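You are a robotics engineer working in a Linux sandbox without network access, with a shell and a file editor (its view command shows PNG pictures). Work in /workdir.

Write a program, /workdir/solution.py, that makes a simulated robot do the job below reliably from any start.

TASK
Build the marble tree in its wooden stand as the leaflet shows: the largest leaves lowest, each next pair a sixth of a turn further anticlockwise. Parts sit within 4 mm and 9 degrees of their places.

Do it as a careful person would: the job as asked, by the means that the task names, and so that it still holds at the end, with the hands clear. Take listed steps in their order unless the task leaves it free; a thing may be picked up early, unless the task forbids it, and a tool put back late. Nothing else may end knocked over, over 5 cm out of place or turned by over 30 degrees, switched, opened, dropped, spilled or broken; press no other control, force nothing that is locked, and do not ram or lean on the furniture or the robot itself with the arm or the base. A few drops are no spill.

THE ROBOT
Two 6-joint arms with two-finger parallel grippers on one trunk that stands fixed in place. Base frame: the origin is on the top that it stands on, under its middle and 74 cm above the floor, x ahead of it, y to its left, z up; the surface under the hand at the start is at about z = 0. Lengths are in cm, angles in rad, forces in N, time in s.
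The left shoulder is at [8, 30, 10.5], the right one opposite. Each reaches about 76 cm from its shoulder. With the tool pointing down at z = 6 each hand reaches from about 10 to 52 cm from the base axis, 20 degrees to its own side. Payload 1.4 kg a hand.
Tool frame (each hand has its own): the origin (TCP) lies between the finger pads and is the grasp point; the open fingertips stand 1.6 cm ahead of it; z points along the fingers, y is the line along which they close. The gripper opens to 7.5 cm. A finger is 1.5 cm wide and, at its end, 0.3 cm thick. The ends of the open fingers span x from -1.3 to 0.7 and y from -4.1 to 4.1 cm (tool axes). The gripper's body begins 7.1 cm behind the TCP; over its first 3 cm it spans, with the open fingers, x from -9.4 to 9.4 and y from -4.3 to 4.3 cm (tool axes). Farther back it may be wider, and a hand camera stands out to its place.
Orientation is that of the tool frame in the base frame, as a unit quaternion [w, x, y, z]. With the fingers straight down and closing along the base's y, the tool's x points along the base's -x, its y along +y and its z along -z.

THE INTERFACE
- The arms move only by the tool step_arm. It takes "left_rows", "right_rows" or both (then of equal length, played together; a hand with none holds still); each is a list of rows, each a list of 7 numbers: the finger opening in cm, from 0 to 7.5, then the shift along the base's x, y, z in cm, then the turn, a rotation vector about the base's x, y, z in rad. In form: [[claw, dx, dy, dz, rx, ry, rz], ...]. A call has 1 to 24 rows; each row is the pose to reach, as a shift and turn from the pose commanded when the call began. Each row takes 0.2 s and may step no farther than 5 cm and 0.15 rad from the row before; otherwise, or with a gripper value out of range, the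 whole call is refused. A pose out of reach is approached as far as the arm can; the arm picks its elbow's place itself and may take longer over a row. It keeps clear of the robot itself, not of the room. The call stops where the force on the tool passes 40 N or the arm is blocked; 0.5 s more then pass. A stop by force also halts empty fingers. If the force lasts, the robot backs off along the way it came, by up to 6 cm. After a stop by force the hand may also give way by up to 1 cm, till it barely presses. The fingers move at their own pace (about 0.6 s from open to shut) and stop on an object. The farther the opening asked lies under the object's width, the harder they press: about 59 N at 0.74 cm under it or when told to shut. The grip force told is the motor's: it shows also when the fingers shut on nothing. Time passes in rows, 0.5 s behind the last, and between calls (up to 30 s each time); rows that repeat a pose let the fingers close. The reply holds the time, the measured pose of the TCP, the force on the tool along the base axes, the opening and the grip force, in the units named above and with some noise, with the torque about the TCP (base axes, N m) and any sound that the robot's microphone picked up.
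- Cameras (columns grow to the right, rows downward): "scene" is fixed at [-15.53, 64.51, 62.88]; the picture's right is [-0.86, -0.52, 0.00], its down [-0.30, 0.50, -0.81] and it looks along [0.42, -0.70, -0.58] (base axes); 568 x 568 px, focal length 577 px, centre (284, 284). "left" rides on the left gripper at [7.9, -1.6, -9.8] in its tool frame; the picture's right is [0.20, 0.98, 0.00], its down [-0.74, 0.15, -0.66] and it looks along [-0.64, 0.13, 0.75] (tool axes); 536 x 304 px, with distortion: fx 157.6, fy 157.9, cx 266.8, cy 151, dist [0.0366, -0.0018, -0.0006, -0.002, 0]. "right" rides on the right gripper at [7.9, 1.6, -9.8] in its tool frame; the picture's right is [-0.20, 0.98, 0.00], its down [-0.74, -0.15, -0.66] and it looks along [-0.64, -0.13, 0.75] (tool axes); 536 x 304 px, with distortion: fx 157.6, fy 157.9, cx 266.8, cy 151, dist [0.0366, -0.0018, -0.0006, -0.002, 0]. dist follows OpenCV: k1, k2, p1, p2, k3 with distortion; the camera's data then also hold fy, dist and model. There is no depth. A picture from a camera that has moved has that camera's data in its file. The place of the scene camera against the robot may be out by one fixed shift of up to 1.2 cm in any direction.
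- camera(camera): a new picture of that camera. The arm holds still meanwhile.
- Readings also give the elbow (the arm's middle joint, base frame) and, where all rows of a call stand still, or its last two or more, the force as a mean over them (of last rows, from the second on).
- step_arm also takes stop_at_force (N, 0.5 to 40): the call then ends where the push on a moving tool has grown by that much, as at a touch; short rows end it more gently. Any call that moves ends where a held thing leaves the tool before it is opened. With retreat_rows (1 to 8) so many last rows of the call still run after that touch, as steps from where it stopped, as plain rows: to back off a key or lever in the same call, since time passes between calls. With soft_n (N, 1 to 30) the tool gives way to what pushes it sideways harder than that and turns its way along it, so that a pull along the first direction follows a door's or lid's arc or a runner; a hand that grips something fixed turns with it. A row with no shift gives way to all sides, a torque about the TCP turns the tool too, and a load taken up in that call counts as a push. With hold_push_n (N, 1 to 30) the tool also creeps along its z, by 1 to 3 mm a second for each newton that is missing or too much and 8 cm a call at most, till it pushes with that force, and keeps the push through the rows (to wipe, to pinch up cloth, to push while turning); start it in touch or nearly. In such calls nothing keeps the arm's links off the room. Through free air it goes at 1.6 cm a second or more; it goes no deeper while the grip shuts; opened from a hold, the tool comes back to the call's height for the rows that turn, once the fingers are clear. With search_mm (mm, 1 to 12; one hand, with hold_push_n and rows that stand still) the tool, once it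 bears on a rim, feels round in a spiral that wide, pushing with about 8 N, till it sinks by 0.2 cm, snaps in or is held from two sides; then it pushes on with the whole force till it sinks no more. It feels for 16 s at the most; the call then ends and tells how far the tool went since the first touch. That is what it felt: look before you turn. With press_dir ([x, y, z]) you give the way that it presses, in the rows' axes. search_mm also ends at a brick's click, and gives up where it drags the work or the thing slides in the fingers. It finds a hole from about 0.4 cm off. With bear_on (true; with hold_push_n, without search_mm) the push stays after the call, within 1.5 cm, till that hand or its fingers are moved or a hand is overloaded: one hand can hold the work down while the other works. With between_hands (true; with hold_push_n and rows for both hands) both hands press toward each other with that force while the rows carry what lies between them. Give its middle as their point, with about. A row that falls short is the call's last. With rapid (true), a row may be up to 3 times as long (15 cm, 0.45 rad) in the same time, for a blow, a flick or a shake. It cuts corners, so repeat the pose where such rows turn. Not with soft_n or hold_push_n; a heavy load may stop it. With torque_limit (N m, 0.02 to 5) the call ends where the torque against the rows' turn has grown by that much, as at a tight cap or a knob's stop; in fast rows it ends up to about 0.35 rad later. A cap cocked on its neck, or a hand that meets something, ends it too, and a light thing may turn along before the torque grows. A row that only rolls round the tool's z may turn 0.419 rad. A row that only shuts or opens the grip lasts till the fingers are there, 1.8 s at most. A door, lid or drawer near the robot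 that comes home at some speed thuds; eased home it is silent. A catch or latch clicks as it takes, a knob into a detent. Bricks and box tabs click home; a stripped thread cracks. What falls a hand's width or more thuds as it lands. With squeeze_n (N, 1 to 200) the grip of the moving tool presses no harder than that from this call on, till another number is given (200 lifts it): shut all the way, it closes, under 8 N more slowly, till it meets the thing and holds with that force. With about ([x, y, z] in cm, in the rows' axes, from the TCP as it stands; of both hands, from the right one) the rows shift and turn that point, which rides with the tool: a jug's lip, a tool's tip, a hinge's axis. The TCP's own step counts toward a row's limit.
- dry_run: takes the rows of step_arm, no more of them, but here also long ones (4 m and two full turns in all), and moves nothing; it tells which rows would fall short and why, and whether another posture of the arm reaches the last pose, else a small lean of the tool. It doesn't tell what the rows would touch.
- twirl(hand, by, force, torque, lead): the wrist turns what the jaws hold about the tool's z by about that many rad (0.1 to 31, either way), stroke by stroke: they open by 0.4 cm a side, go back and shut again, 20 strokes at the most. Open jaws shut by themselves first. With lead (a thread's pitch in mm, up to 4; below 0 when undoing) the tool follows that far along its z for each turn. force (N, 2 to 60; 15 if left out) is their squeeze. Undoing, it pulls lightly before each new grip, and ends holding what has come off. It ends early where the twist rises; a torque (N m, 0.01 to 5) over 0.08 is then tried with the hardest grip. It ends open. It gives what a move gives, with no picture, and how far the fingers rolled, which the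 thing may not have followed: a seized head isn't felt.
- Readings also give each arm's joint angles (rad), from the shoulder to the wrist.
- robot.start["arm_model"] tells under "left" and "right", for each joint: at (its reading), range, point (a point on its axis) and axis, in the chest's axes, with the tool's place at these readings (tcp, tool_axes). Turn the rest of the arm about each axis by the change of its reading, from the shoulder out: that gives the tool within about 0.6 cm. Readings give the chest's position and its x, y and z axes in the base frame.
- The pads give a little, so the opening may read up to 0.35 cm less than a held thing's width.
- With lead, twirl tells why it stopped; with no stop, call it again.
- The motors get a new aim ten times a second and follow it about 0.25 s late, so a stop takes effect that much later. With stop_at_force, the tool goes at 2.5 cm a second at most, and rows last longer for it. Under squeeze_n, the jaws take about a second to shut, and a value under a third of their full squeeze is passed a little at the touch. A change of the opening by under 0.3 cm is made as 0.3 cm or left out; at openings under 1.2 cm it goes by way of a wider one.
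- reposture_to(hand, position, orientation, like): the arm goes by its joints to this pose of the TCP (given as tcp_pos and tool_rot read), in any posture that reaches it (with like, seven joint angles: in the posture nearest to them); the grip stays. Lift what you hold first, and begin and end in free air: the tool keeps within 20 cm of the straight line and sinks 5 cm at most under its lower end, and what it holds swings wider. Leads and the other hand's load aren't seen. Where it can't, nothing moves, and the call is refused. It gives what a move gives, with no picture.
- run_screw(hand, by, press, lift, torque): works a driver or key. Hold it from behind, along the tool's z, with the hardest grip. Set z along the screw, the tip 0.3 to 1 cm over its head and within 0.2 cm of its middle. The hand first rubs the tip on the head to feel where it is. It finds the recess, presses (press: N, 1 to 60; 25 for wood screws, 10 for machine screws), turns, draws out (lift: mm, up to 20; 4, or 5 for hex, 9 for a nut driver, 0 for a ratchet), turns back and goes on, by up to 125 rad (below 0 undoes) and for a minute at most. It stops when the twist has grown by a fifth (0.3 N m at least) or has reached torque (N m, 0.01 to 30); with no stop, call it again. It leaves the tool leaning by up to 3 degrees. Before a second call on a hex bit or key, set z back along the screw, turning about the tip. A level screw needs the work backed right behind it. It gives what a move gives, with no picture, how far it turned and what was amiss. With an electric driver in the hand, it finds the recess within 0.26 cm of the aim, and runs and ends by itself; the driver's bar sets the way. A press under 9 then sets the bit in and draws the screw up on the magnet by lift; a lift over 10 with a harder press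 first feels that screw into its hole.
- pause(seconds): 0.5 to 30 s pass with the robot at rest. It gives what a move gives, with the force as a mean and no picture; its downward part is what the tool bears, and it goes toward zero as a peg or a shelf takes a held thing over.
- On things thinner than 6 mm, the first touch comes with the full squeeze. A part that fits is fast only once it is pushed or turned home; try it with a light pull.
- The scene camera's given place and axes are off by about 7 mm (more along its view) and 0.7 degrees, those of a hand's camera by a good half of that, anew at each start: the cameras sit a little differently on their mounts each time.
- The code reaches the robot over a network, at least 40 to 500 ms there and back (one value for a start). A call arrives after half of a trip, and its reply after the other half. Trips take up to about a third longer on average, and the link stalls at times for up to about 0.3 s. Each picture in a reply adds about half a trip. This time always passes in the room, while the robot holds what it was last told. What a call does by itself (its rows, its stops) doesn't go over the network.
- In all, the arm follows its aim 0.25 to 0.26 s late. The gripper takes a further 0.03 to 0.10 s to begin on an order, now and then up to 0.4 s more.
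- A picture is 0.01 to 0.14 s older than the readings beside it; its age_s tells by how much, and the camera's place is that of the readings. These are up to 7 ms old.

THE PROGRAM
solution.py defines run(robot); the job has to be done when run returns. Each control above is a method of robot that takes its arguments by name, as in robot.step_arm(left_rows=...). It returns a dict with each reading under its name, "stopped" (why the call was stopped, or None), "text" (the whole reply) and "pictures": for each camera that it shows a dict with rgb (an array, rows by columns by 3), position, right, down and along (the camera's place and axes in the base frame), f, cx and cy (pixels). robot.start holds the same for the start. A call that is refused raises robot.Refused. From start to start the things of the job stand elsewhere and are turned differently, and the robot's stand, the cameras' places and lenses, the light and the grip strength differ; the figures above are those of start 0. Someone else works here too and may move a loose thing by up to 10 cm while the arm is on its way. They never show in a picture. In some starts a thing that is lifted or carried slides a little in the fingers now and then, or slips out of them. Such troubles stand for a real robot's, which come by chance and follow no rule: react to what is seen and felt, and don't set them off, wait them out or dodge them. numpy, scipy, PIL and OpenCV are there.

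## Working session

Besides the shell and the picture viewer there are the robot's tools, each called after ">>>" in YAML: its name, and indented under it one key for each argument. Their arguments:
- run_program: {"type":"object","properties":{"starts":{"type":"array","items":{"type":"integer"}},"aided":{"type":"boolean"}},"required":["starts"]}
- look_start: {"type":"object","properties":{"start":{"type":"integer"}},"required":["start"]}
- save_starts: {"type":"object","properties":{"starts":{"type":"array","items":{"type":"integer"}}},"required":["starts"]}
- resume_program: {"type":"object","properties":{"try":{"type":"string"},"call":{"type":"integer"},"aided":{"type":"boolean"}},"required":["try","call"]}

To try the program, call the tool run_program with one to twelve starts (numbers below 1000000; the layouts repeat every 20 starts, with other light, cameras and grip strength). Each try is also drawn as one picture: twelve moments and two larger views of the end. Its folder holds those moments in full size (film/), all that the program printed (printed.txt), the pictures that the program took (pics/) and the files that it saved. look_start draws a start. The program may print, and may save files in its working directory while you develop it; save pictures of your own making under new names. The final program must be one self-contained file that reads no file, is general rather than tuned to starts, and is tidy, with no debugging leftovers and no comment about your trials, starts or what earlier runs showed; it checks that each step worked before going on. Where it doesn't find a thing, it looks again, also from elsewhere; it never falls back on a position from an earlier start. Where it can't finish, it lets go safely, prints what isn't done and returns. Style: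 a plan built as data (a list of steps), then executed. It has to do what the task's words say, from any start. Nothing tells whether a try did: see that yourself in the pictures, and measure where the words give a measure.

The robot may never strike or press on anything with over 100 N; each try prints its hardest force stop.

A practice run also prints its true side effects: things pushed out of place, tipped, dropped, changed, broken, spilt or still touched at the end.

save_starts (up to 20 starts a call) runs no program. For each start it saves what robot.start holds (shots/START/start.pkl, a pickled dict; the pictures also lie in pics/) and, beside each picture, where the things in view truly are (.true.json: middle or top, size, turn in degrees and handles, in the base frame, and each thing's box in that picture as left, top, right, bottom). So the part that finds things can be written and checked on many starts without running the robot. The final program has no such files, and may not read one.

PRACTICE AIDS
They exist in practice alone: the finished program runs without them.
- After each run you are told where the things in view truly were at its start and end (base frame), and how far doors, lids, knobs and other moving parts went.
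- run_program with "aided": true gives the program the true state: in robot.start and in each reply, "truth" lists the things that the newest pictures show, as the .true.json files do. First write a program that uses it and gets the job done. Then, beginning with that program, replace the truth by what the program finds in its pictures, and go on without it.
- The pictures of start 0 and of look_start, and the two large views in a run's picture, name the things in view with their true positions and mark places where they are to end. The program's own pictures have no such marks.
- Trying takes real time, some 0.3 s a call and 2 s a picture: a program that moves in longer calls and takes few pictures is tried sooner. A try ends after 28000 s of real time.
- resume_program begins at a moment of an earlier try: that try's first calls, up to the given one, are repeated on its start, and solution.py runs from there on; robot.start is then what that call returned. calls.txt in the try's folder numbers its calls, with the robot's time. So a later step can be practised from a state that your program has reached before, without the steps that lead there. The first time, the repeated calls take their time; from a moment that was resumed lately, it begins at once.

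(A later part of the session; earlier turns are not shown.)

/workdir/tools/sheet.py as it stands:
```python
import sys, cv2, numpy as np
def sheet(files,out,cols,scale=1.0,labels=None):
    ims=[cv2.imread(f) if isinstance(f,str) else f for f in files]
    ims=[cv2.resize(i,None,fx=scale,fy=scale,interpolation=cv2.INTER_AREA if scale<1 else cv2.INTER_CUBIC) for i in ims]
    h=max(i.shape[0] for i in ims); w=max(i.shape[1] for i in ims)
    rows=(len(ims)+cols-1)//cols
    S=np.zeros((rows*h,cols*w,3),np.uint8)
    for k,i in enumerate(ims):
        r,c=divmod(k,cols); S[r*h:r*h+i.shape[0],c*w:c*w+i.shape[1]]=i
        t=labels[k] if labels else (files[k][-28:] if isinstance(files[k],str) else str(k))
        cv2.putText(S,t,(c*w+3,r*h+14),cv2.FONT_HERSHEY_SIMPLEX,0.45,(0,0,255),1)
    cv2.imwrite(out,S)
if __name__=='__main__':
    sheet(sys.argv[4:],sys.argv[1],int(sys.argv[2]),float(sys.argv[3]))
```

View /workdir/view/a.png

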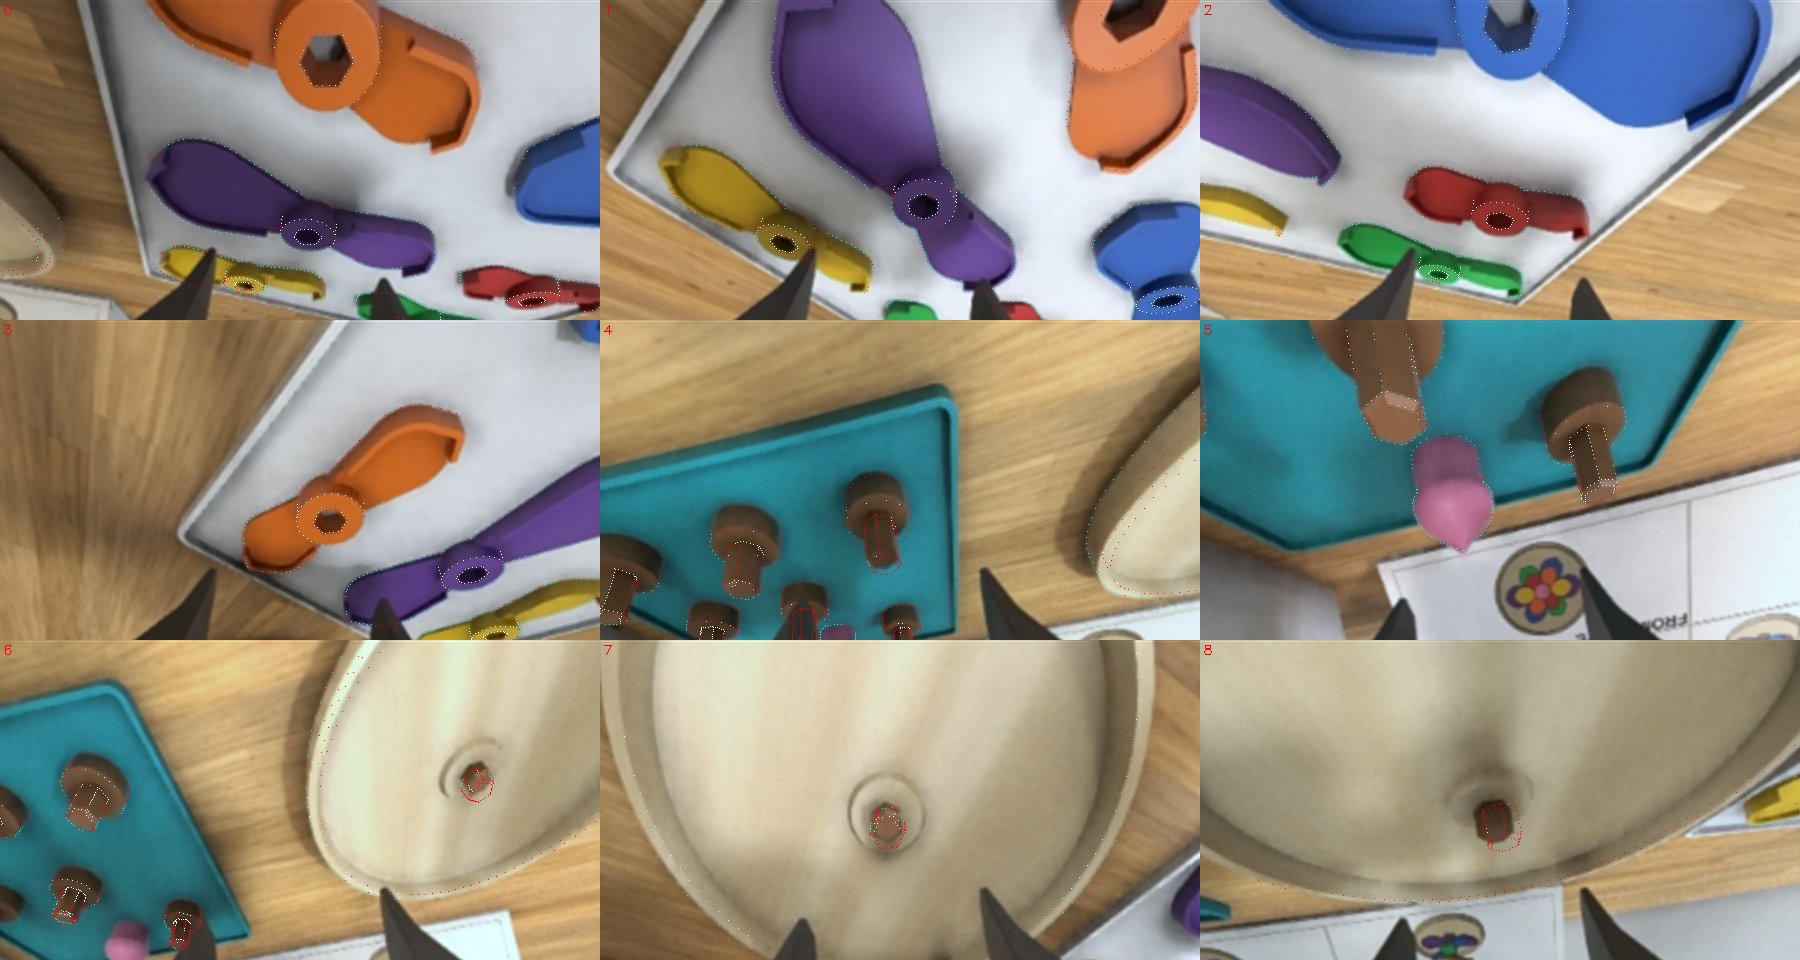

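```bash
cd /workdir; ls src tools runs; wc -l src/* tools/*
```

```text
runs:
002_start1
003_start0
004_start0
005_start0
005_start7
006_start12
007_start1

src:
a2_const.py
a_geom.py
b_shape.py
c_view.py
d_filter.py

tools:
base.py
cam.py
colstat.py
dev.py
e1.py
fitshape.py
kin.py
shapes0.py
sheet.py
t1.py
vis0.py
   22 src/a2_const.py
   68 src/a_geom.py
  109 src/b_shape.py
  158 src/c_view.py
  116 src/d_filter.py
   33 tools/base.py
   15 tools/cam.py
   28 tools/colstat.py
   19 tools/dev.py
   33 tools/e1.py
   91 tools/fitshape.py
   29 tools/kin.py
   50 tools/shapes0.py
   14 tools/sheet.py
   20 tools/t1.py
   87 tools/vis0.py
  892 total
```

```bash
cd /workdir; cat src/a_geom.py src/a2_const.py src/b_shape.py
```

```text
import numpy as np
import cv2
from scipy.spatial.transform import Rotation

DEG = np.pi / 180
UP = np.array([0.0, 0.0, 1.0])


# ---------------------------------------------------------------- geometry

def rot(vector):
    return cv2.Rodrigues(np.array(vector, float))[0]


def rotvec(matrix):
    return Rotation.from_matrix(matrix).as_rotvec()


def pose(matrix, position):
    out = np.eye(4)
    out[:3, :3], out[:3, 3] = matrix, position
    return out


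def shift(x=0.0, y=0.0, z=0.0):
    return pose(np.eye(3), [x, y, z])


def upright(position, yaw):
    return pose(rot(UP * yaw), position)


def twisted(twist):
    return pose(rot(twist[3:]), twist[:3])


def inv(frame):
    return pose(frame[:3, :3].T, -frame[:3, :3].T @ frame[:3, 3])


def apply(frame, points):
    return points @ frame[:3, :3].T + frame[:3, 3]


def unit(vectors):
    return vectors / np.maximum(np.linalg.norm(vectors, axis=-1, keepdims=True), 1e-12)


def wrap(angle, period=2 * np.pi):
    return (angle + period / 2) % period - period / 2


def yaw_of(frame):
    return np.arctan2(frame[1, 0] - frame[0, 1], frame[0, 0] + frame[1, 1])


def lean_of(frame):
    return np.arccos(np.clip(frame[2, 2], -1, 1))


def ring(radius, sides=32, phase=0.0):
    angles = phase + np.arange(sides) * 2 * np.pi / sides
    return radius * np.c_[np.cos(angles), np.sin(angles)]


def hexagon(across_flats):
    return ring(across_flats / np.sqrt(3), 6, np.pi / 6)


# ---------------------------------------------------------------- the kit (cm)

LEAVES = ["purple", "blue", "green", "yellow", "orange", "red"]  # largest first
HUB, HUB_HEIGHT, HOLE = 1.4, 1.2, 1.26
PEG, CHAMFER, CHAMFER_IN = 1.2, 0.15, 0.1
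TRUNK_BODY, TRUNK_TOP = 1.5, 3.7
STAND_RADIUS, STAND_INNER, STAND_RIM, STAND_FLOOR = 9.5, 8.9, 2.0, 0.8
STAND_SEAT, STAND_TOP = 1.5, 2.7
WING_PLATE, WING_WALL = 0.25, 1.0
LARGEST_WING = [(0.9, 1.3), (1.95, 1.6), (3.9, 2.18), (4.7, 2.35), (5.5, 2.33), (6.25, 2.0), (7.0, 1.25), (7.72, 0)]
SMALLEST_WING = [(0.9, 1.15), (1.95, 1.3), (2.6, 1.39), (3.05, 1.42), (3.45, 1.35), (3.9, 1.1), (4.3, 0.6), (4.72, 0)]
BUD_PROFILE = [(1.4, 0), (1.4, 1.5), (1.65, 2.0), (1.6, 2.6), (1.2, 3.2), (0.6, 3.7), (0.03, 4.1)]
TRAY_FLOOR = 0.4

# Colour: (hue, its tolerance, least and greatest saturation).
COLOURS = {
    "purple": (268, 22, 0.22, 1.1), "blue": (218, 20, 0.33, 1.1), "green": (135, 28, 0.28, 1.1),
    "yellow": (48, 10, 0.62, 1.1), "orange": (23, 10, 0.64, 1.1), "red": (0, 12, 0.4, 1.1),
    "pink": (330, 22, 0.18, 0.75), "brown": (22, 10, 0.25, 0.7), "wood": (40, 14, 0.1, 0.5),
}


# ---------------------------------------------------------------- the parts' shapes

SHARP, SMOOTH, HOLLOW = range(3)


class Shape:
    """Points along a part's edges, and convex solids that tell what it hides."""

    def __init__(self):
        self.rows, self.solids = [], []

    def edge(self, a, b, face1, face2, kind, colour, spacing=0.2):
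        length = np.linalg.norm(b - a)
        count = max(1, round(length / spacing))
        for t in (np.arange(count) + 0.5) / count:
            self.rows.append((a + t * (b - a), unit(b - a), face1, face2, kind, length / count, colour))

    def prism(self, outline, low, high):
        sides = np.roll(outline, -1, 0) - outline
        normals = unit(np.c_[sides[:, 1], -sides[:, 0], np.zeros(len(sides))])
        walls = np.c_[normals, (normals[:, :2] * outline).sum(1)]
        self.solids.append(np.vstack([walls, [[0, 0, -1, -low], [0, 0, 1, high]]]))

    def lathe(self, levels, colour, sides=SMOOTH, soft_rings=(), spacing=0.2):
        """Edges of a body that is given as (outline, height) pairs from its foot on."""
        rings = [np.c_[outline, np.full(len(outline), z)] for outline, z in levels]
        bands = [unit(np.cross(np.roll(a, -1, 0) - a, b - a)) for a, b in zip(rings, rings[1:])]
        count = len(rings[0])
        faces = [np.tile(-UP, (count, 1))] + bands + [np.tile(UP, (count, 1))]
        for i in range(count):
            for k, points in enumerate(rings):
                a, b = points[i], points[(i + 1) % count]
                convex = np.cross(faces[k][i], faces[k + 1][i]) @ (b - a) < 0
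                kind = SMOOTH if k in soft_rings else SHARP if convex else HOLLOW
                self.edge(a, b, faces[k][i], faces[k + 1][i], kind, colour, spacing)
            for k, band in enumerate(bands):
                if levels[k][1] != levels[k + 1][1]:
                    self.edge(rings[k][i], rings[k + 1][i], band[i - 1], band[i], sides, colour, spacing)

    def peg(self, low, high):
        self.lathe([(hexagon(PEG), low), (hexagon(PEG), high - CHAMFER), (hexagon(PEG - 2 * CHAMFER_IN), high)],
                   "brown", SHARP, soft_rings=(0,), spacing=0.15)
        self.prism(hexagon(PEG), low, high - CHAMFER)

    def finish(self):
        (self.points, self.tangents, self.face1, self.face2,
         self.kinds, self.lengths, self.colours) = map(np.array, zip(*self.rows))
        self.reach = np.linalg.norm(self.points, axis=1).max()
        return self

    def hides(self, eye, points, beyond=1.0):
        """Which of the rays from the eye to the points pass through the part."""
        hidden = np.zeros(len(points), bool)
        for planes in self.solids:
            room = planes[:, 3] - 0.02 - planes[:, :3] @ eye
            rate = (points - eye) @ planes[:, :3].T
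            t = room / np.where(np.abs(rate) < 1e-9, 1e-9, rate)
            hidden |= np.where(rate < 0, t, 0).max(1) < np.minimum(np.where(rate < 0, beyond, t).min(1), beyond)
        return hidden


def stand_shape():
    shape = Shape()
    shape.lathe([(ring(STAND_RADIUS, 96), 0), (ring(STAND_RADIUS, 96), STAND_RIM),
                 (ring(STAND_INNER, 96), STAND_RIM), (ring(STAND_INNER, 96), STAND_FLOOR)], "wood",
                soft_rings=(3,), spacing=0.6)
    shape.peg(STAND_SEAT, STAND_TOP)
    return shape.finish()


def trunk_shape():
    shape = Shape()
    shape.lathe([(ring(HUB), 0), (ring(HUB), TRUNK_BODY)], "brown")
    shape.prism(ring(HUB), 0, TRUNK_BODY)
    shape.peg(TRUNK_BODY, TRUNK_TOP)
    return shape.finish()


def bud_shape():
    shape = Shape()
    shape.lathe([(ring(r), z) for r, z in BUD_PROFILE], "pink", soft_rings=range(1, len(BUD_PROFILE)))
    for (r0, z0), (r1, z1) in zip(BUD_PROFILE, BUD_PROFILE[1:]):
        shape.prism(ring(min(r0, r1)), z0, z1)
    return shape.finish()


def leaf_shape(colour):
    size = LEAVES.index(colour) / (len(LEAVES) - 1)
    x, y = ((1 - size) * np.array(LARGEST_WING) + size * np.array(SMALLEST_WING)).T
    shape = Shape()
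    shape.lathe([(ring(HUB), 0), (ring(HUB), HUB_HEIGHT)], colour)
    shape.prism(ring(HUB), 0, HUB_HEIGHT)
    hole = np.c_[hexagon(HOLE), np.full(6, HUB_HEIGHT)]
    for a, b in zip(hole, np.roll(hole, -1, 0)):
        shape.edge(a, b, UP, -unit((a + b) * [1, 1, 0]), SHARP, colour)
    for side in (1, -1):
        outline = side * np.vstack([np.c_[x, -y], np.c_[x, y][-2::-1]])
        shape.prism(outline, 0, WING_PLATE)
        for i, (a, b) in enumerate(zip(outline, outline[1:])):
            out = unit(np.array([b[1] - a[1], a[0] - b[0], 0]))
            walled = len(x) - 2 <= i < len(outline) - 2
            height = WING_WALL if walled else WING_PLATE
            if walled:
                shape.prism(np.array([a, b, b - 0.2 * out[:2], a - 0.2 * out[:2]]), 0, height)
            shape.edge(np.r_[a, height], np.r_[b, height], UP, out, SMOOTH, colour, 0.3)
            shape.edge(np.r_[a, 0], np.r_[b, 0], -UP, out, SMOOTH, colour, 0.3)
    return shape.finish()
```

```bash
cd /workdir; cat src/c_view.py src/d_filter.py; cat tools/dev.py tools/t1.py
```

```text
# ---------------------------------------------------------------- pictures

def ramp(values, middle, width):
    return np.clip((values - middle) / width + 0.5, 0, 1)


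class View:
    """A hand camera's picture, with the frame that the camera rides in."""

    def __init__(self, picture, camera):
        rgb = picture["rgb"].astype(np.float32)
        rows, columns = rgb.shape[:2]
        gripper = rgb[int(0.84 * rows):int(0.97 * rows), int(0.4 * columns):int(0.6 * columns)].mean((0, 1))
        self.image = cv2.GaussianBlur(rgb * np.clip(gripper.mean() / gripper, 0.88, 1.14), (0, 0), 0.6)
        self.hsv = cv2.cvtColor(self.image, cv2.COLOR_RGB2HSV)
        self.focal = np.array([picture["f"], picture.get("fy", picture["f"])])
        self.centre = np.array([picture["cx"], picture["cy"]])
        self.distortion = np.array(picture.get("dist", np.zeros(5)), float)
        self.camera, self.masks = camera, {}

    def mask(self, colour):
        """How well each pixel has that colour, from 0 to 1; "dark" is the grippers'."""
        if colour not in self.masks:
            hue, saturation, value = cv2.split(self.hsv)
            if colour == "dark":
                mask = ramp(-saturation * value, -15, 8) * ramp(-value, -100, 30)
            else:
                middle, tolerance, least, most = COLOURS[colour]
                mask = (ramp(-np.abs(wrap(hue - middle, 360)), -tolerance, 0.6 * tolerance)
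                        * ramp(saturation, least, 0.14) * ramp(-saturation, -most, 0.14)
                        * ramp(saturation * value, 12, 8))
            self.masks[colour] = mask.astype(np.float32)
        return self.masks[colour]

    def project(self, points):
        local = apply(inv(self.camera.pose()), points)
        x, y = np.moveaxis(local[..., :2] / np.maximum(local[..., 2:], 1e-3), -1, 0)
        k1, k2, p1, p2, k3 = self.distortion
        r2 = np.minimum(x * x + y * y, 6)
        gain = 1 + r2 * (k1 + r2 * (k2 + r2 * k3))
        bent = np.stack([x * gain + 2 * p1 * x * y + p2 * (r2 + 2 * x * x),
                         y * gain + p1 * (r2 + 2 * y * y) + 2 * p2 * x * y], -1)
        return bent * self.focal + self.centre

    def rays(self, pixels):
        flat = (np.asarray(pixels, float).reshape(-1, 1, 2) - self.centre) / self.focal
        flat = cv2.undistortPoints(flat, np.eye(3), self.distortion)[:, 0]
        return np.c_[flat, np.ones(len(flat))] @ self.camera.pose()[:3, :3].T

    def on_level(self, pixels, height):
        eye, rays = self.camera.pose()[:3, 3], self.rays(pixels)
        return eye + rays * (height - eye[2]) / np.minimum(rays[:, 2:], -1e-3)

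    def inside(self, pixels, margin=3):
        size = np.array(self.image.shape[1::-1])
        return ((pixels > margin) & (pixels < size - 1 - margin)).all(-1)


def sample(image, pixels):
    grid = pixels.astype(np.float32).reshape(len(pixels), -1, 2)
    values = cv2.remap(image, grid, None, cv2.INTER_LINEAR, borderMode=cv2.BORDER_REPLICATE)
    return values.reshape(pixels.shape[:-1] + image.shape[2:])


class Outline:
    """The edges of one part that one view should show, and where the picture has them."""

    def __init__(self, view, part, others=()):
        self.view, self.part = view, part
        shape, place, eye = part.shape, part.pose(), view.camera.pose()[:3, 3]
        local_eye = apply(inv(place), eye)
        sight = unit(local_eye - shape.points)
        front1, front2 = (sight * shape.face1).sum(1) > 0, (sight * shape.face2).sum(1) > 0
        shown = np.choose(shape.kinds, [front1 | front2, front1 != front2, front1 & front2])
        index = np.flatnonzero(shown & view.inside(view.project(apply(place, shape.points))))
        index = index[~shape.hides(local_eye, shape.points[index])]
        across = unit(np.cross(shape.tangents[index], sight[index]))
        across *= np.where((across * (shape.face1 + shape.face2)[index]).sum(1) < 0, -1, 1)[:, None]
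        points = apply(place, shape.points[index])
        beside = apply(place, shape.points[index] + 0.15 * across)
        border = (front1 != front2)[index] & ~shape.hides(local_eye, apply(inv(place), beside), 3)
        free = np.ones(len(index), bool)
        for other in others:
            back = inv(other.pose())
            if other is not part and np.linalg.norm(apply(back, place[:3, 3])) < shape.reach + other.shape.reach + 6:
                for probe in (points, beside):
                    free &= ~other.shape.hides(apply(back, eye), apply(back, probe))
                if other.colour == part.colour:
                    border &= ~other.shape.hides(apply(back, eye), apply(back, beside), 3)
        index, points, beside = index[free], points[free], beside[free]
        self.local, self.border, self.colours = shape.points[index], border[free], shape.colours[index]
        pixels = view.project(points)
        along = (view.project(points + 0.01 * shape.tangents[index] @ place[:3, :3].T) - pixels) / 0.01
        self.spans = np.minimum(np.linalg.norm(along, axis=1) * shape.lengths[index], 4)
        self.normals = unit(along)[:, ::-1] * [1, -1]
        self.normals *= np.where(((view.project(beside) - pixels) * self.normals).sum(1) < 0, -1, 1)[:, None]

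    def __len__(self):
        return len(self.local)

    def pixels(self):
        return self.view.project(apply(self.part.pose(), self.local))

    def own_colour(self, pixels):
        values = np.zeros(pixels.shape[:-1], np.float32)
        for colour in set(self.colours):
            chosen = self.colours == colour
            values[chosen] = sample(self.view.mask(colour), pixels[chosen])
        return values

    def best_shift(self, radius):
        """The shift in pixels that lays the border best onto the picture, and how well, from 0 to 1."""
        steps = np.arange(-radius, radius + 1, 1 + radius // 16)
        shifts = np.stack(np.meshgrid(steps, steps), -1).reshape(-1, 2)
        pixels = self.pixels()[:, None] + shifts
        normals = self.normals[:, None]
        inner, outer = self.own_colour(pixels - 1.5 * normals), self.own_colour(pixels + 1.5 * normals)
        contrast = np.linalg.norm(sample(self.view.image, pixels + normals)
                                  - sample(self.view.image, pixels - normals), axis=2)
        merit = inner * (0.3 + 0.35 * (1 - outer) + 0.35 * contrast / (contrast + 25))
        weights = self.spans * self.border
        scores = weights @ merit / max(weights.sum(), 1e-6)
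        best = np.argmax(scores - 0.05 * (shifts ** 2).sum(1) / radius ** 2)
        return shifts[best], scores[best]

    def match(self, reach):
        """For each edge point: how far outward the picture has it (pixels), and how surely."""
        steps = np.arange(-reach - 2, reach + 2.01, 0.5)
        pixels = self.pixels()[:, None] + steps[:, None] * self.normals[:, None]
        sideways = self.normals[:, None, ::-1] * [0.7, -0.7]
        profile = sum(sample(self.view.image, pixels + k * sideways) for k in (-1, 0, 1)) / 3
        own, dark = self.own_colour(pixels), sample(self.view.mask("dark"), pixels)
        change = profile[:, 4:-2] - profile[:, 2:-4]
        slope = np.linalg.norm(change, axis=2)
        inner, outer = own[:, :-6], own[:, 6:]
        gate = inner * np.where(self.border[:, None], 1 - 0.85 * outer, outer * (reach <= 2))
        wood = self.colours == "wood"
        gate[wood] = inner[wood] * (change[wood].sum(2) < 0)
        gate *= 1 - dark[:, 6:]
        steps = steps[3:-3]
        peaks = (slope[:, 1:-1] >= slope[:, :-2]) & (slope[:, 1:-1] > slope[:, 2:])
        merit = peaks * (np.sqrt(slope) * gate * np.exp(-(steps / reach) ** 2))[:, 1:-1]
        rows, best = np.arange(len(merit)), merit.argmax(1) + 1
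        before, top, after = (slope[rows, best + k] for k in (-1, 0, 1))
        offsets = steps[best] + np.clip(0.25 * (before - after) / np.minimum(before - 2 * top + after, -1e-6), -0.25, 0.25)
        trust = (merit.max(1) > 0) * gate[rows, best] * top ** 2 / (top ** 2 + 10 ** 2)
        self.open = dark[:, len(dark[0]) // 2 - 3:len(dark[0]) // 2 + 4].max(1) < 0.5
        return offsets, trust

    def agreement(self):
        """Length of border (pixels) that the picture confirms, and length that no gripper hides."""
        if not len(self):
            return np.zeros(2)
        offsets, trust = self.match(2)
        weights = self.spans * self.border * self.open
        return np.array([weights @ ((np.abs(offsets) < 1.2) & (trust > 0.2)), weights.sum()])


# ---------------------------------------------------------------- what is known of places

def spread(side, height, lean, turn):
    """Standard deviations of a pose, from cm and degrees."""
    return np.array([side, side, height, lean * DEG, lean * DEG, turn * DEG])


class Estimate:
    """A Kalman filter over small corrections to all frames: the arms', the cameras' and the parts'."""

    def __init__(self):
        self.mean, self.covariance = np.zeros(0), np.zeros((0, 0))

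    def add(self, deviations):
        index = np.arange(len(deviations)) + len(self.mean)
        self.mean = np.r_[self.mean, np.zeros(len(index))]
        self.covariance = np.pad(self.covariance, (0, len(index)))
        self.fade(index, 0, deviations)
        return index

    def fade(self, index, keep, deviations):
        """Keep that share of some corrections and add fresh doubt to them."""
        self.mean[index] *= keep
        self.covariance[index] *= keep
        self.covariance[:, index] *= keep
        self.covariance[index, index] += np.square(deviations)

    def save(self):
        return self.mean.copy(), self.covariance.copy()

    def restore(self, saved):
        self.mean, self.covariance = saved[0].copy(), saved[1].copy()

    def slopes(self, view, part, points, directions):
        """How points of a part move along given directions in the picture with each correction."""
        pixels = view.project(points)
        pull = np.stack([((view.project(points + 1e-3 * axis) - pixels) * directions).sum(1) / 1e-3
                         for axis in np.eye(3)], 1)
        slopes = np.zeros((len(points), len(self.mean)))
        for sign, frame in ((1, part), (-1, view.camera)):
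            while frame is not None:
                place = frame.pose()
                axes = place[:3, :3]
                local = np.c_[pull @ axes, np.cross(points - place[:3, 3], pull) @ axes]
                slopes[:, frame.index] += sign * local @ frame.basis
                frame = frame.parent
        return slopes

    def fit(self, views, parts, scenery=(), search=8):
        """Correct all frames so that the parts' edges lie where the views show them."""
        prior, weight = self.mean.copy(), np.linalg.inv(self.covariance)
        scenery = list(parts) + [part for part in scenery if part not in parts]

        def outlines():
            found = [Outline(view, part, scenery) for view in views for part in parts]
            return [outline for outline in found if outline.spans @ outline.border > 12]

        def solve(terms):
            matrix, vector = weight.copy(), weight @ (prior - self.mean)
            for slopes, misses, weights in terms:
                matrix += slopes.T @ (slopes * weights[:, None])
                vector += slopes.T @ (weights * misses)
            self.mean = self.mean + np.linalg.solve(matrix, vector)
            return matrix

        if search:
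            terms = []
            for outline in outlines():
                offset, score = outline.best_shift(search)
                middle = apply(outline.part.pose(), np.tile(outline.local.mean(0), (2, 1)))
                terms.append((self.slopes(outline.view, outline.part, middle, np.eye(2)), offset,
                              np.full(2, 0.5 * ramp(score, 0.4, 0.3))))
            solve(terms)
        for reaches in ((6, 4, 3), (3, 2, 2, 1.5, 1.5))[0 if search else 1:]:
            seen = outlines()
            for reach in reaches:
                terms = []
                for outline in seen:
                    offsets, trust = outline.match(reach)
                    points = apply(outline.part.pose(), outline.local)
                    weights = trust * outline.spans / (1 + (offsets / (0.35 * reach)) ** 2) / max(reach, 2)
                    terms.append((self.slopes(outline.view, outline.part, points, outline.normals), offsets, weights))
                matrix = solve(terms)
        self.covariance = np.linalg.inv(matrix)
        self.seen = seen
        return {part: sum((o.agreement() for o in seen if o.part is part), np.zeros(2)) for part in parts}


class Frame:
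    """A pose in a parent frame (or in the room), known up to a correction that the estimate holds."""

    def __init__(self, estimate, parent, base, deviations):
        self.estimate, self.parent, self.base = estimate, parent, base
        self.index, self.basis = estimate.add(deviations), np.eye(6)

    def local(self):
        return self.base @ twisted(self.basis @ self.estimate.mean[self.index])

    def pose(self):
        return self.local() if self.parent is None else self.parent.pose() @ self.local()

    def put(self, place, deviations, parent=None):
        """Start afresh from this pose in the room."""
        self.parent, self.base = parent, place if parent is None else inv(parent.pose()) @ place
        self.estimate.fade(self.index, 0, deviations)

    def loosen(self, deviations):
        self.estimate.fade(self.index, 1, deviations)


class Part(Frame):
    def __init__(self, estimate, name, shape, colour):
        super().__init__(estimate, None, np.eye(4), np.ones(6))
        self.name, self.shape, self.colour = name, shape, colour

import sys,pickle,json,glob,time
sys.path.insert(0,'/workdir/tools')
from sheet import sheet
for _f in sorted(glob.glob('/workdir/src/[a-d]*.py'),key=lambda f:f.replace('a_geom','a0')): exec(compile(open(_f).read(),_f,'exec'))
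np.set_printoptions(precision=2,suppress=True,linewidth=200)
def told(p): return pose(Rotation.from_matrix(np.array([p['right'],p['down'],p['along']]).T).as_matrix(),p['position'])
def kind_of(n): return {'trunk piece':'trunk','tree stand':'stand','pink bud':'bud'}.get(n,n.split()[0] if 'pair' in n else None)
def shapes(): return dict(trunk=trunk_shape(),stand=stand_shape(),bud=bud_shape(),**{c:leaf_shape(c) for c in LEAVES})
CO=dict(trunk='brown',stand='brown',bud='pink',**{c:c for c in LEAVES})
def draw(v,outs,c=None,half=(268,152),z=2,reach=2):
    x0,y0=(0,0) if c is None else (int(c[0]-half[0]),int(c[1]-half[1]))
    M=np.array([[z,0,-x0*z],[0,z,-y0*z]],float)
    im=cv2.warpAffine(np.clip(v.image,0,255).astype(np.uint8)[:,:,::-1],M,(int(2*half[0]*z),int(2*half[1]*z)),flags=cv2.INTER_CUBIC)
    for o in outs:
        if o.view is not v or not len(o): continue
        off,tr=o.match(reach)
        for p,b,t,f in zip(o.pixels(),o.border,tr,off):
            cv2.circle(im,tuple(np.round((p-[x0,y0])*z).astype(int)),1 if z>2 else 0,((255,255,0) if b else (255,255,255)) if t>.2 and abs(f)<1.2 else (0,0,255),-1)
    return im
from dev import *
SH=shapes()
L=pickle.load(open('runs/006_start12/log.pkl','rb'))
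ims=[];res=[]
for i in list(range(40)):
    tag,c,r,last=L[i]; p=r['pictures'][c]
    E=Estimate(); tool=pose(Rotation.from_quat(np.roll(last[c+'_tool_rot'],-1)).as_matrix(),last[c+'_tcp_pos'])
    hand=Frame(E,None,tool,spread(.7,.7,3,3)); cam=Frame(E,hand,inv(tool)@told(p),np.full(6,1e-4))
    v=View(p,cam); parts=[]
    for t in r['truth']:
        k=kind_of(t['name'])
        if k and np.linalg.norm(np.array(t['centre'])-p['position'])<28:
            q=Part(E,k,SH[k],CO[k]); q.put(upright([*t['centre'][:2],t['foot_top_z'][0]],(t['yaw']+(90 if k=='stand' else 0))*DEG),spread(.03,.005,.02,.3 if k!='stand' else 5)); parts.append(q)
    t0=time.time(); ag=E.fit([v],parts,search=20); dt=time.time()-t0
    D=hand.pose()@inv(tool)
    print(i,tag,hand.pose()[:3,3]-tool[:3,3],rotvec(D[:3,:3])/DEG,' '.join(f'{q.name[:3]}{a[0]/max(a[1],1):.2f}' for q,a in ag.items() if a[1]>0),round(dt,2))
    res.append((c,tool,hand.pose(),last[c+'_joint angles'],E.covariance[:6,:6]))
    if i in (1,3,13,22,27,31,33,35,37): ims.append(draw(v,E.seen,(268,80),(150,80),2))
pickle.dump(res,open('res.pkl','wb'))
sheet(ims,'view/a.png',3)
```

```bash
cd /workdir; cat tools/base.py tools/kin.py tools/e1.py; cat tools/sheet.py
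```

```text
import numpy as np, pickle
from scipy.spatial.transform import Rotation as Rot
DOWN=np.array([[-1.,0,0],[0,1,0],[0,0,-1]])
def Rz(a): return Rot.from_rotvec([0,0,a]).as_matrix()
def Ry(a): return Rot.from_rotvec([0,a,0]).as_matrix()
def Rx(a): return Rot.from_rotvec([a,0,0]).as_matrix()
def q2m(q): return Rot.from_quat([q[1],q[2],q[3],q[0]]).as_matrix()
class Bot:
    def __init__(s,robot):
        s.r=robot; s.last=robot.start; s.claw={'left':7.5,'right':7.5}; s.log=[]
    def pose(s,h): return np.array(s.last[h+'_tcp_pos']),q2m(s.last[h+'_tool_rot'])
    def step(s,h,dp,dr,claw=None,v=4.0,w=0.14,hold=0,**kw):
        if claw is not None: s.claw[h]=claw
        dp=np.array(dp,float); dr=np.array(dr,float)
        n=int(max(1,np.ceil(np.linalg.norm(dp)/v),np.ceil(np.linalg.norm(dr)/w)))
        parts=int(np.ceil(n/20)); n=int(np.ceil(n/parts))
        for p in range(parts):
            rows=[[s.claw[h],*(dp/parts*(k+1)/n),*(dr/parts*(k+1)/n)] for k in range(n)]
            rows+= [rows[-1]]*hold
            s.last=s.r.step_arm(**{h+'_rows':[[float(x) for x in r] for r in rows]},**kw)
            if s.last['stopped']: print('STOP',s.last['stopped']); break
        return s.last
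    def goto(s,h,p,R,it=1,**kw):
        for i in range(it):
            p0,R0=s.pose(h)
            s.step(h,np.array(p)-p0,Rot.from_matrix(R@R0.T).as_rotvec(),**kw)
        p0,R0=s.pose(h)
        print(h,'at',p0,'err',np.round(p0-p,2),np.round(np.degrees(Rot.from_matrix(R0@R.T).as_rotvec()),1),'F',s.last[h+'_force'],'q',s.last[h+'_joint angles'])
    def pic(s,c,tag=''):
        r=s.r.camera(camera=c)
        s.log.append((tag,c,r))
        return r
    def save(s): pickle.dump(s.log,open('log.pkl','wb'))
import numpy as np
from scipy.spatial.transform import Rotation as Rot
class Kin:
    def __init__(s,m,chest):
        i=[0,1,3,4,5,6]; s.i=i
        s.at=np.array(m['at'])[i]; s.lim=np.array(m['range'])[i]
        s.pt=np.array(m['point'])[i]+chest; s.ax=np.array(m['axis'])[i]; s.ax/=np.linalg.norm(s.ax,axis=1)[:,None]
        s.p=np.array(m['tcp'])+chest; s.R=Rot.from_matrix(np.array(m['tool_axes']).T).as_matrix()
    def fk(s,q,jac=False):
        R=np.eye(3); t=np.zeros(3); A=[];P=[]
        for k in range(6):
            A.append(R@s.ax[k]); P.append(R@s.pt[k]+t)
            r=Rot.from_rotvec(s.ax[k]*(q[k]-s.at[k])).as_matrix()
            t=t+R@(s.pt[k]-r@s.pt[k]); R=R@r
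        p=R@s.p+t
        if not jac: return p,R@s.R
        A=np.array(A);P=np.array(P)
        return p,R@s.R,np.vstack([np.cross(A,p-P).T,A.T])
    def ik(s,p,R,q):
        q=np.array(q,float)
        for _ in range(60):
            p0,R0,J=s.fk(q,True)
            W=np.array([1,1,1,20,20,20.])
            e=np.r_[p-p0,Rot.from_matrix(R@R0.T).as_rotvec()]*W
            if np.linalg.norm(e)<1e-4: break
            J=J*W[:,None]
            d=np.linalg.solve(J.T@J+0.05*np.eye(6),J.T@e)
            q=np.clip(q+d*min(1,0.3/np.abs(d).max()),s.lim[:,0],s.lim[:,1])
        return q,np.linalg.norm(e)
def run(robot):
    h='right'
    K=Kin(robot.start['arm_model'][h],np.array([0,0,10.5]))
    last=robot.start
    pc=np.array(last[h+'_tcp_pos']); Rc=q2m(last[h+'_tool_rot'])
    log=[]; rng=np.random.default_rng(0)
    def path(poses):
        nonlocal pc,Rc,last
        rows=[[7.5,*map(float,p-pc),*map(float,Rot.from_matrix(R@Rc.T).as_rotvec())] for p,R in poses]
        last=robot.step_arm(right_rows=rows); pc,Rc=poses[-1]
        return np.array(last[h+'_tcp_pos'])-pc,Rot.from_matrix(q2m(last[h+'_tool_rot'])@Rc.T).as_rotvec()
    def line(p,R,n):
        dr=Rot.from_matrix(R@Rc.T).as_rotvec()
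        return [(pc+(p-pc)*(k+1)/n,Rot.from_rotvec(dr*(k+1)/n).as_matrix()@Rc) for k in range(n)]
    A=Rz(0.74); R0=A@Ry(-0.44)@DOWN
    np.set_printoptions(precision=2,suppress=True)
    for z in (6,18):
      p0=np.array([29,-9,z]); path(line(p0,R0,12))
      q0,_=K.ik(p0,R0,K.at); q1,_=K.ik(p0+[0,0,1],R0,q0); print('dq per cm up',(q1-q0)*1000)
      sg=np.sign(q1-q0); sg[[0,4,5]]=1
      for name in ('fast','slow','dither','diag','vert'):
        E=[];F=[];G=[]
        for k in range(7):
            p=p0+rng.normal(0,0.1,3); q,_=K.ik(p,R0,q0); amp=sg*np.array([.03,.04,.05,.045,.035,.035])
            if name=='fast': P=[K.fk(q+amp*a) for a in (1,1,.5,0)]
            if name=='slow': P=[K.fk(q+amp*a) for a in (1,1,.8,.6,.45,.3,.15,0)]
            if name=='dither': P=[K.fk(q+amp*a) for a in (.7,-.6,.5,-.42,.35,-.28,.22,-.16,.1,0)]
            if name=='diag': P=[(p+A@np.array(d),R0) for d in ([0,1,2.5],[0,1,2.5],[0,.5,2],[0,0,1.5],[0,0,1],[0,0,.5],[0,0,0])]
            if name=='vert': P=[(p+A@np.array(d),R0) for d in ([0,0,2.5],[0,0,2.5],[0,0,2],[0,0,1.5],[0,0,1],[0,0,.5],[0,0,0])]
            e,r=path(P); E.append(np.r_[A.T@e*10,np.degrees(A.T@r)])
            e2,r=path(line(p-[0,0,0.4],R0,1)); F.append(A.T@(e2-e)*10)
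            e3,r=path(line(p-[0,0,1.4],R0,3)); G.append(A.T@(e3-e)*10)
        print(z,name,'mean',np.mean(E,0),'sd',np.std(E,0),'| then 4mm',np.mean(F,0),np.std(F,0),'| 14mm',np.mean(G,0),np.std(G,0))
import sys, cv2, numpy as np
def sheet(files,out,cols,scale=1.0,labels=None):
    ims=[cv2.imread(f) if isinstance(f,str) else f for f in files]
    ims=[cv2.resize(i,None,fx=scale,fy=scale,interpolation=cv2.INTER_AREA if scale<1 else cv2.INTER_CUBIC) for i in ims]
    h=max(i.shape[0] for i in ims); w=max(i.shape[1] for i in ims)
    rows=(len(ims)+cols-1)//cols
    S=np.zeros((rows*h,cols*w,3),np.uint8)
    for k,i in enumerate(ims):
        r,c=divmod(k,cols); S[r*h:r*h+i.shape[0],c*w:c*w+i.shape[1]]=i
        t=labels[k] if labels else (files[k][-28:] if isinstance(files[k],str) else str(k))
        cv2.putText(S,t,(c*w+3,r*h+14),cv2.FONT_HERSHEY_SIMPLEX,0.45,(0,0,255),1)
    cv2.imwrite(out,S)
if __name__=='__main__':
    sheet(sys.argv[4:],sys.argv[1],int(sys.argv[2]),float(sys.argv[3]))
```

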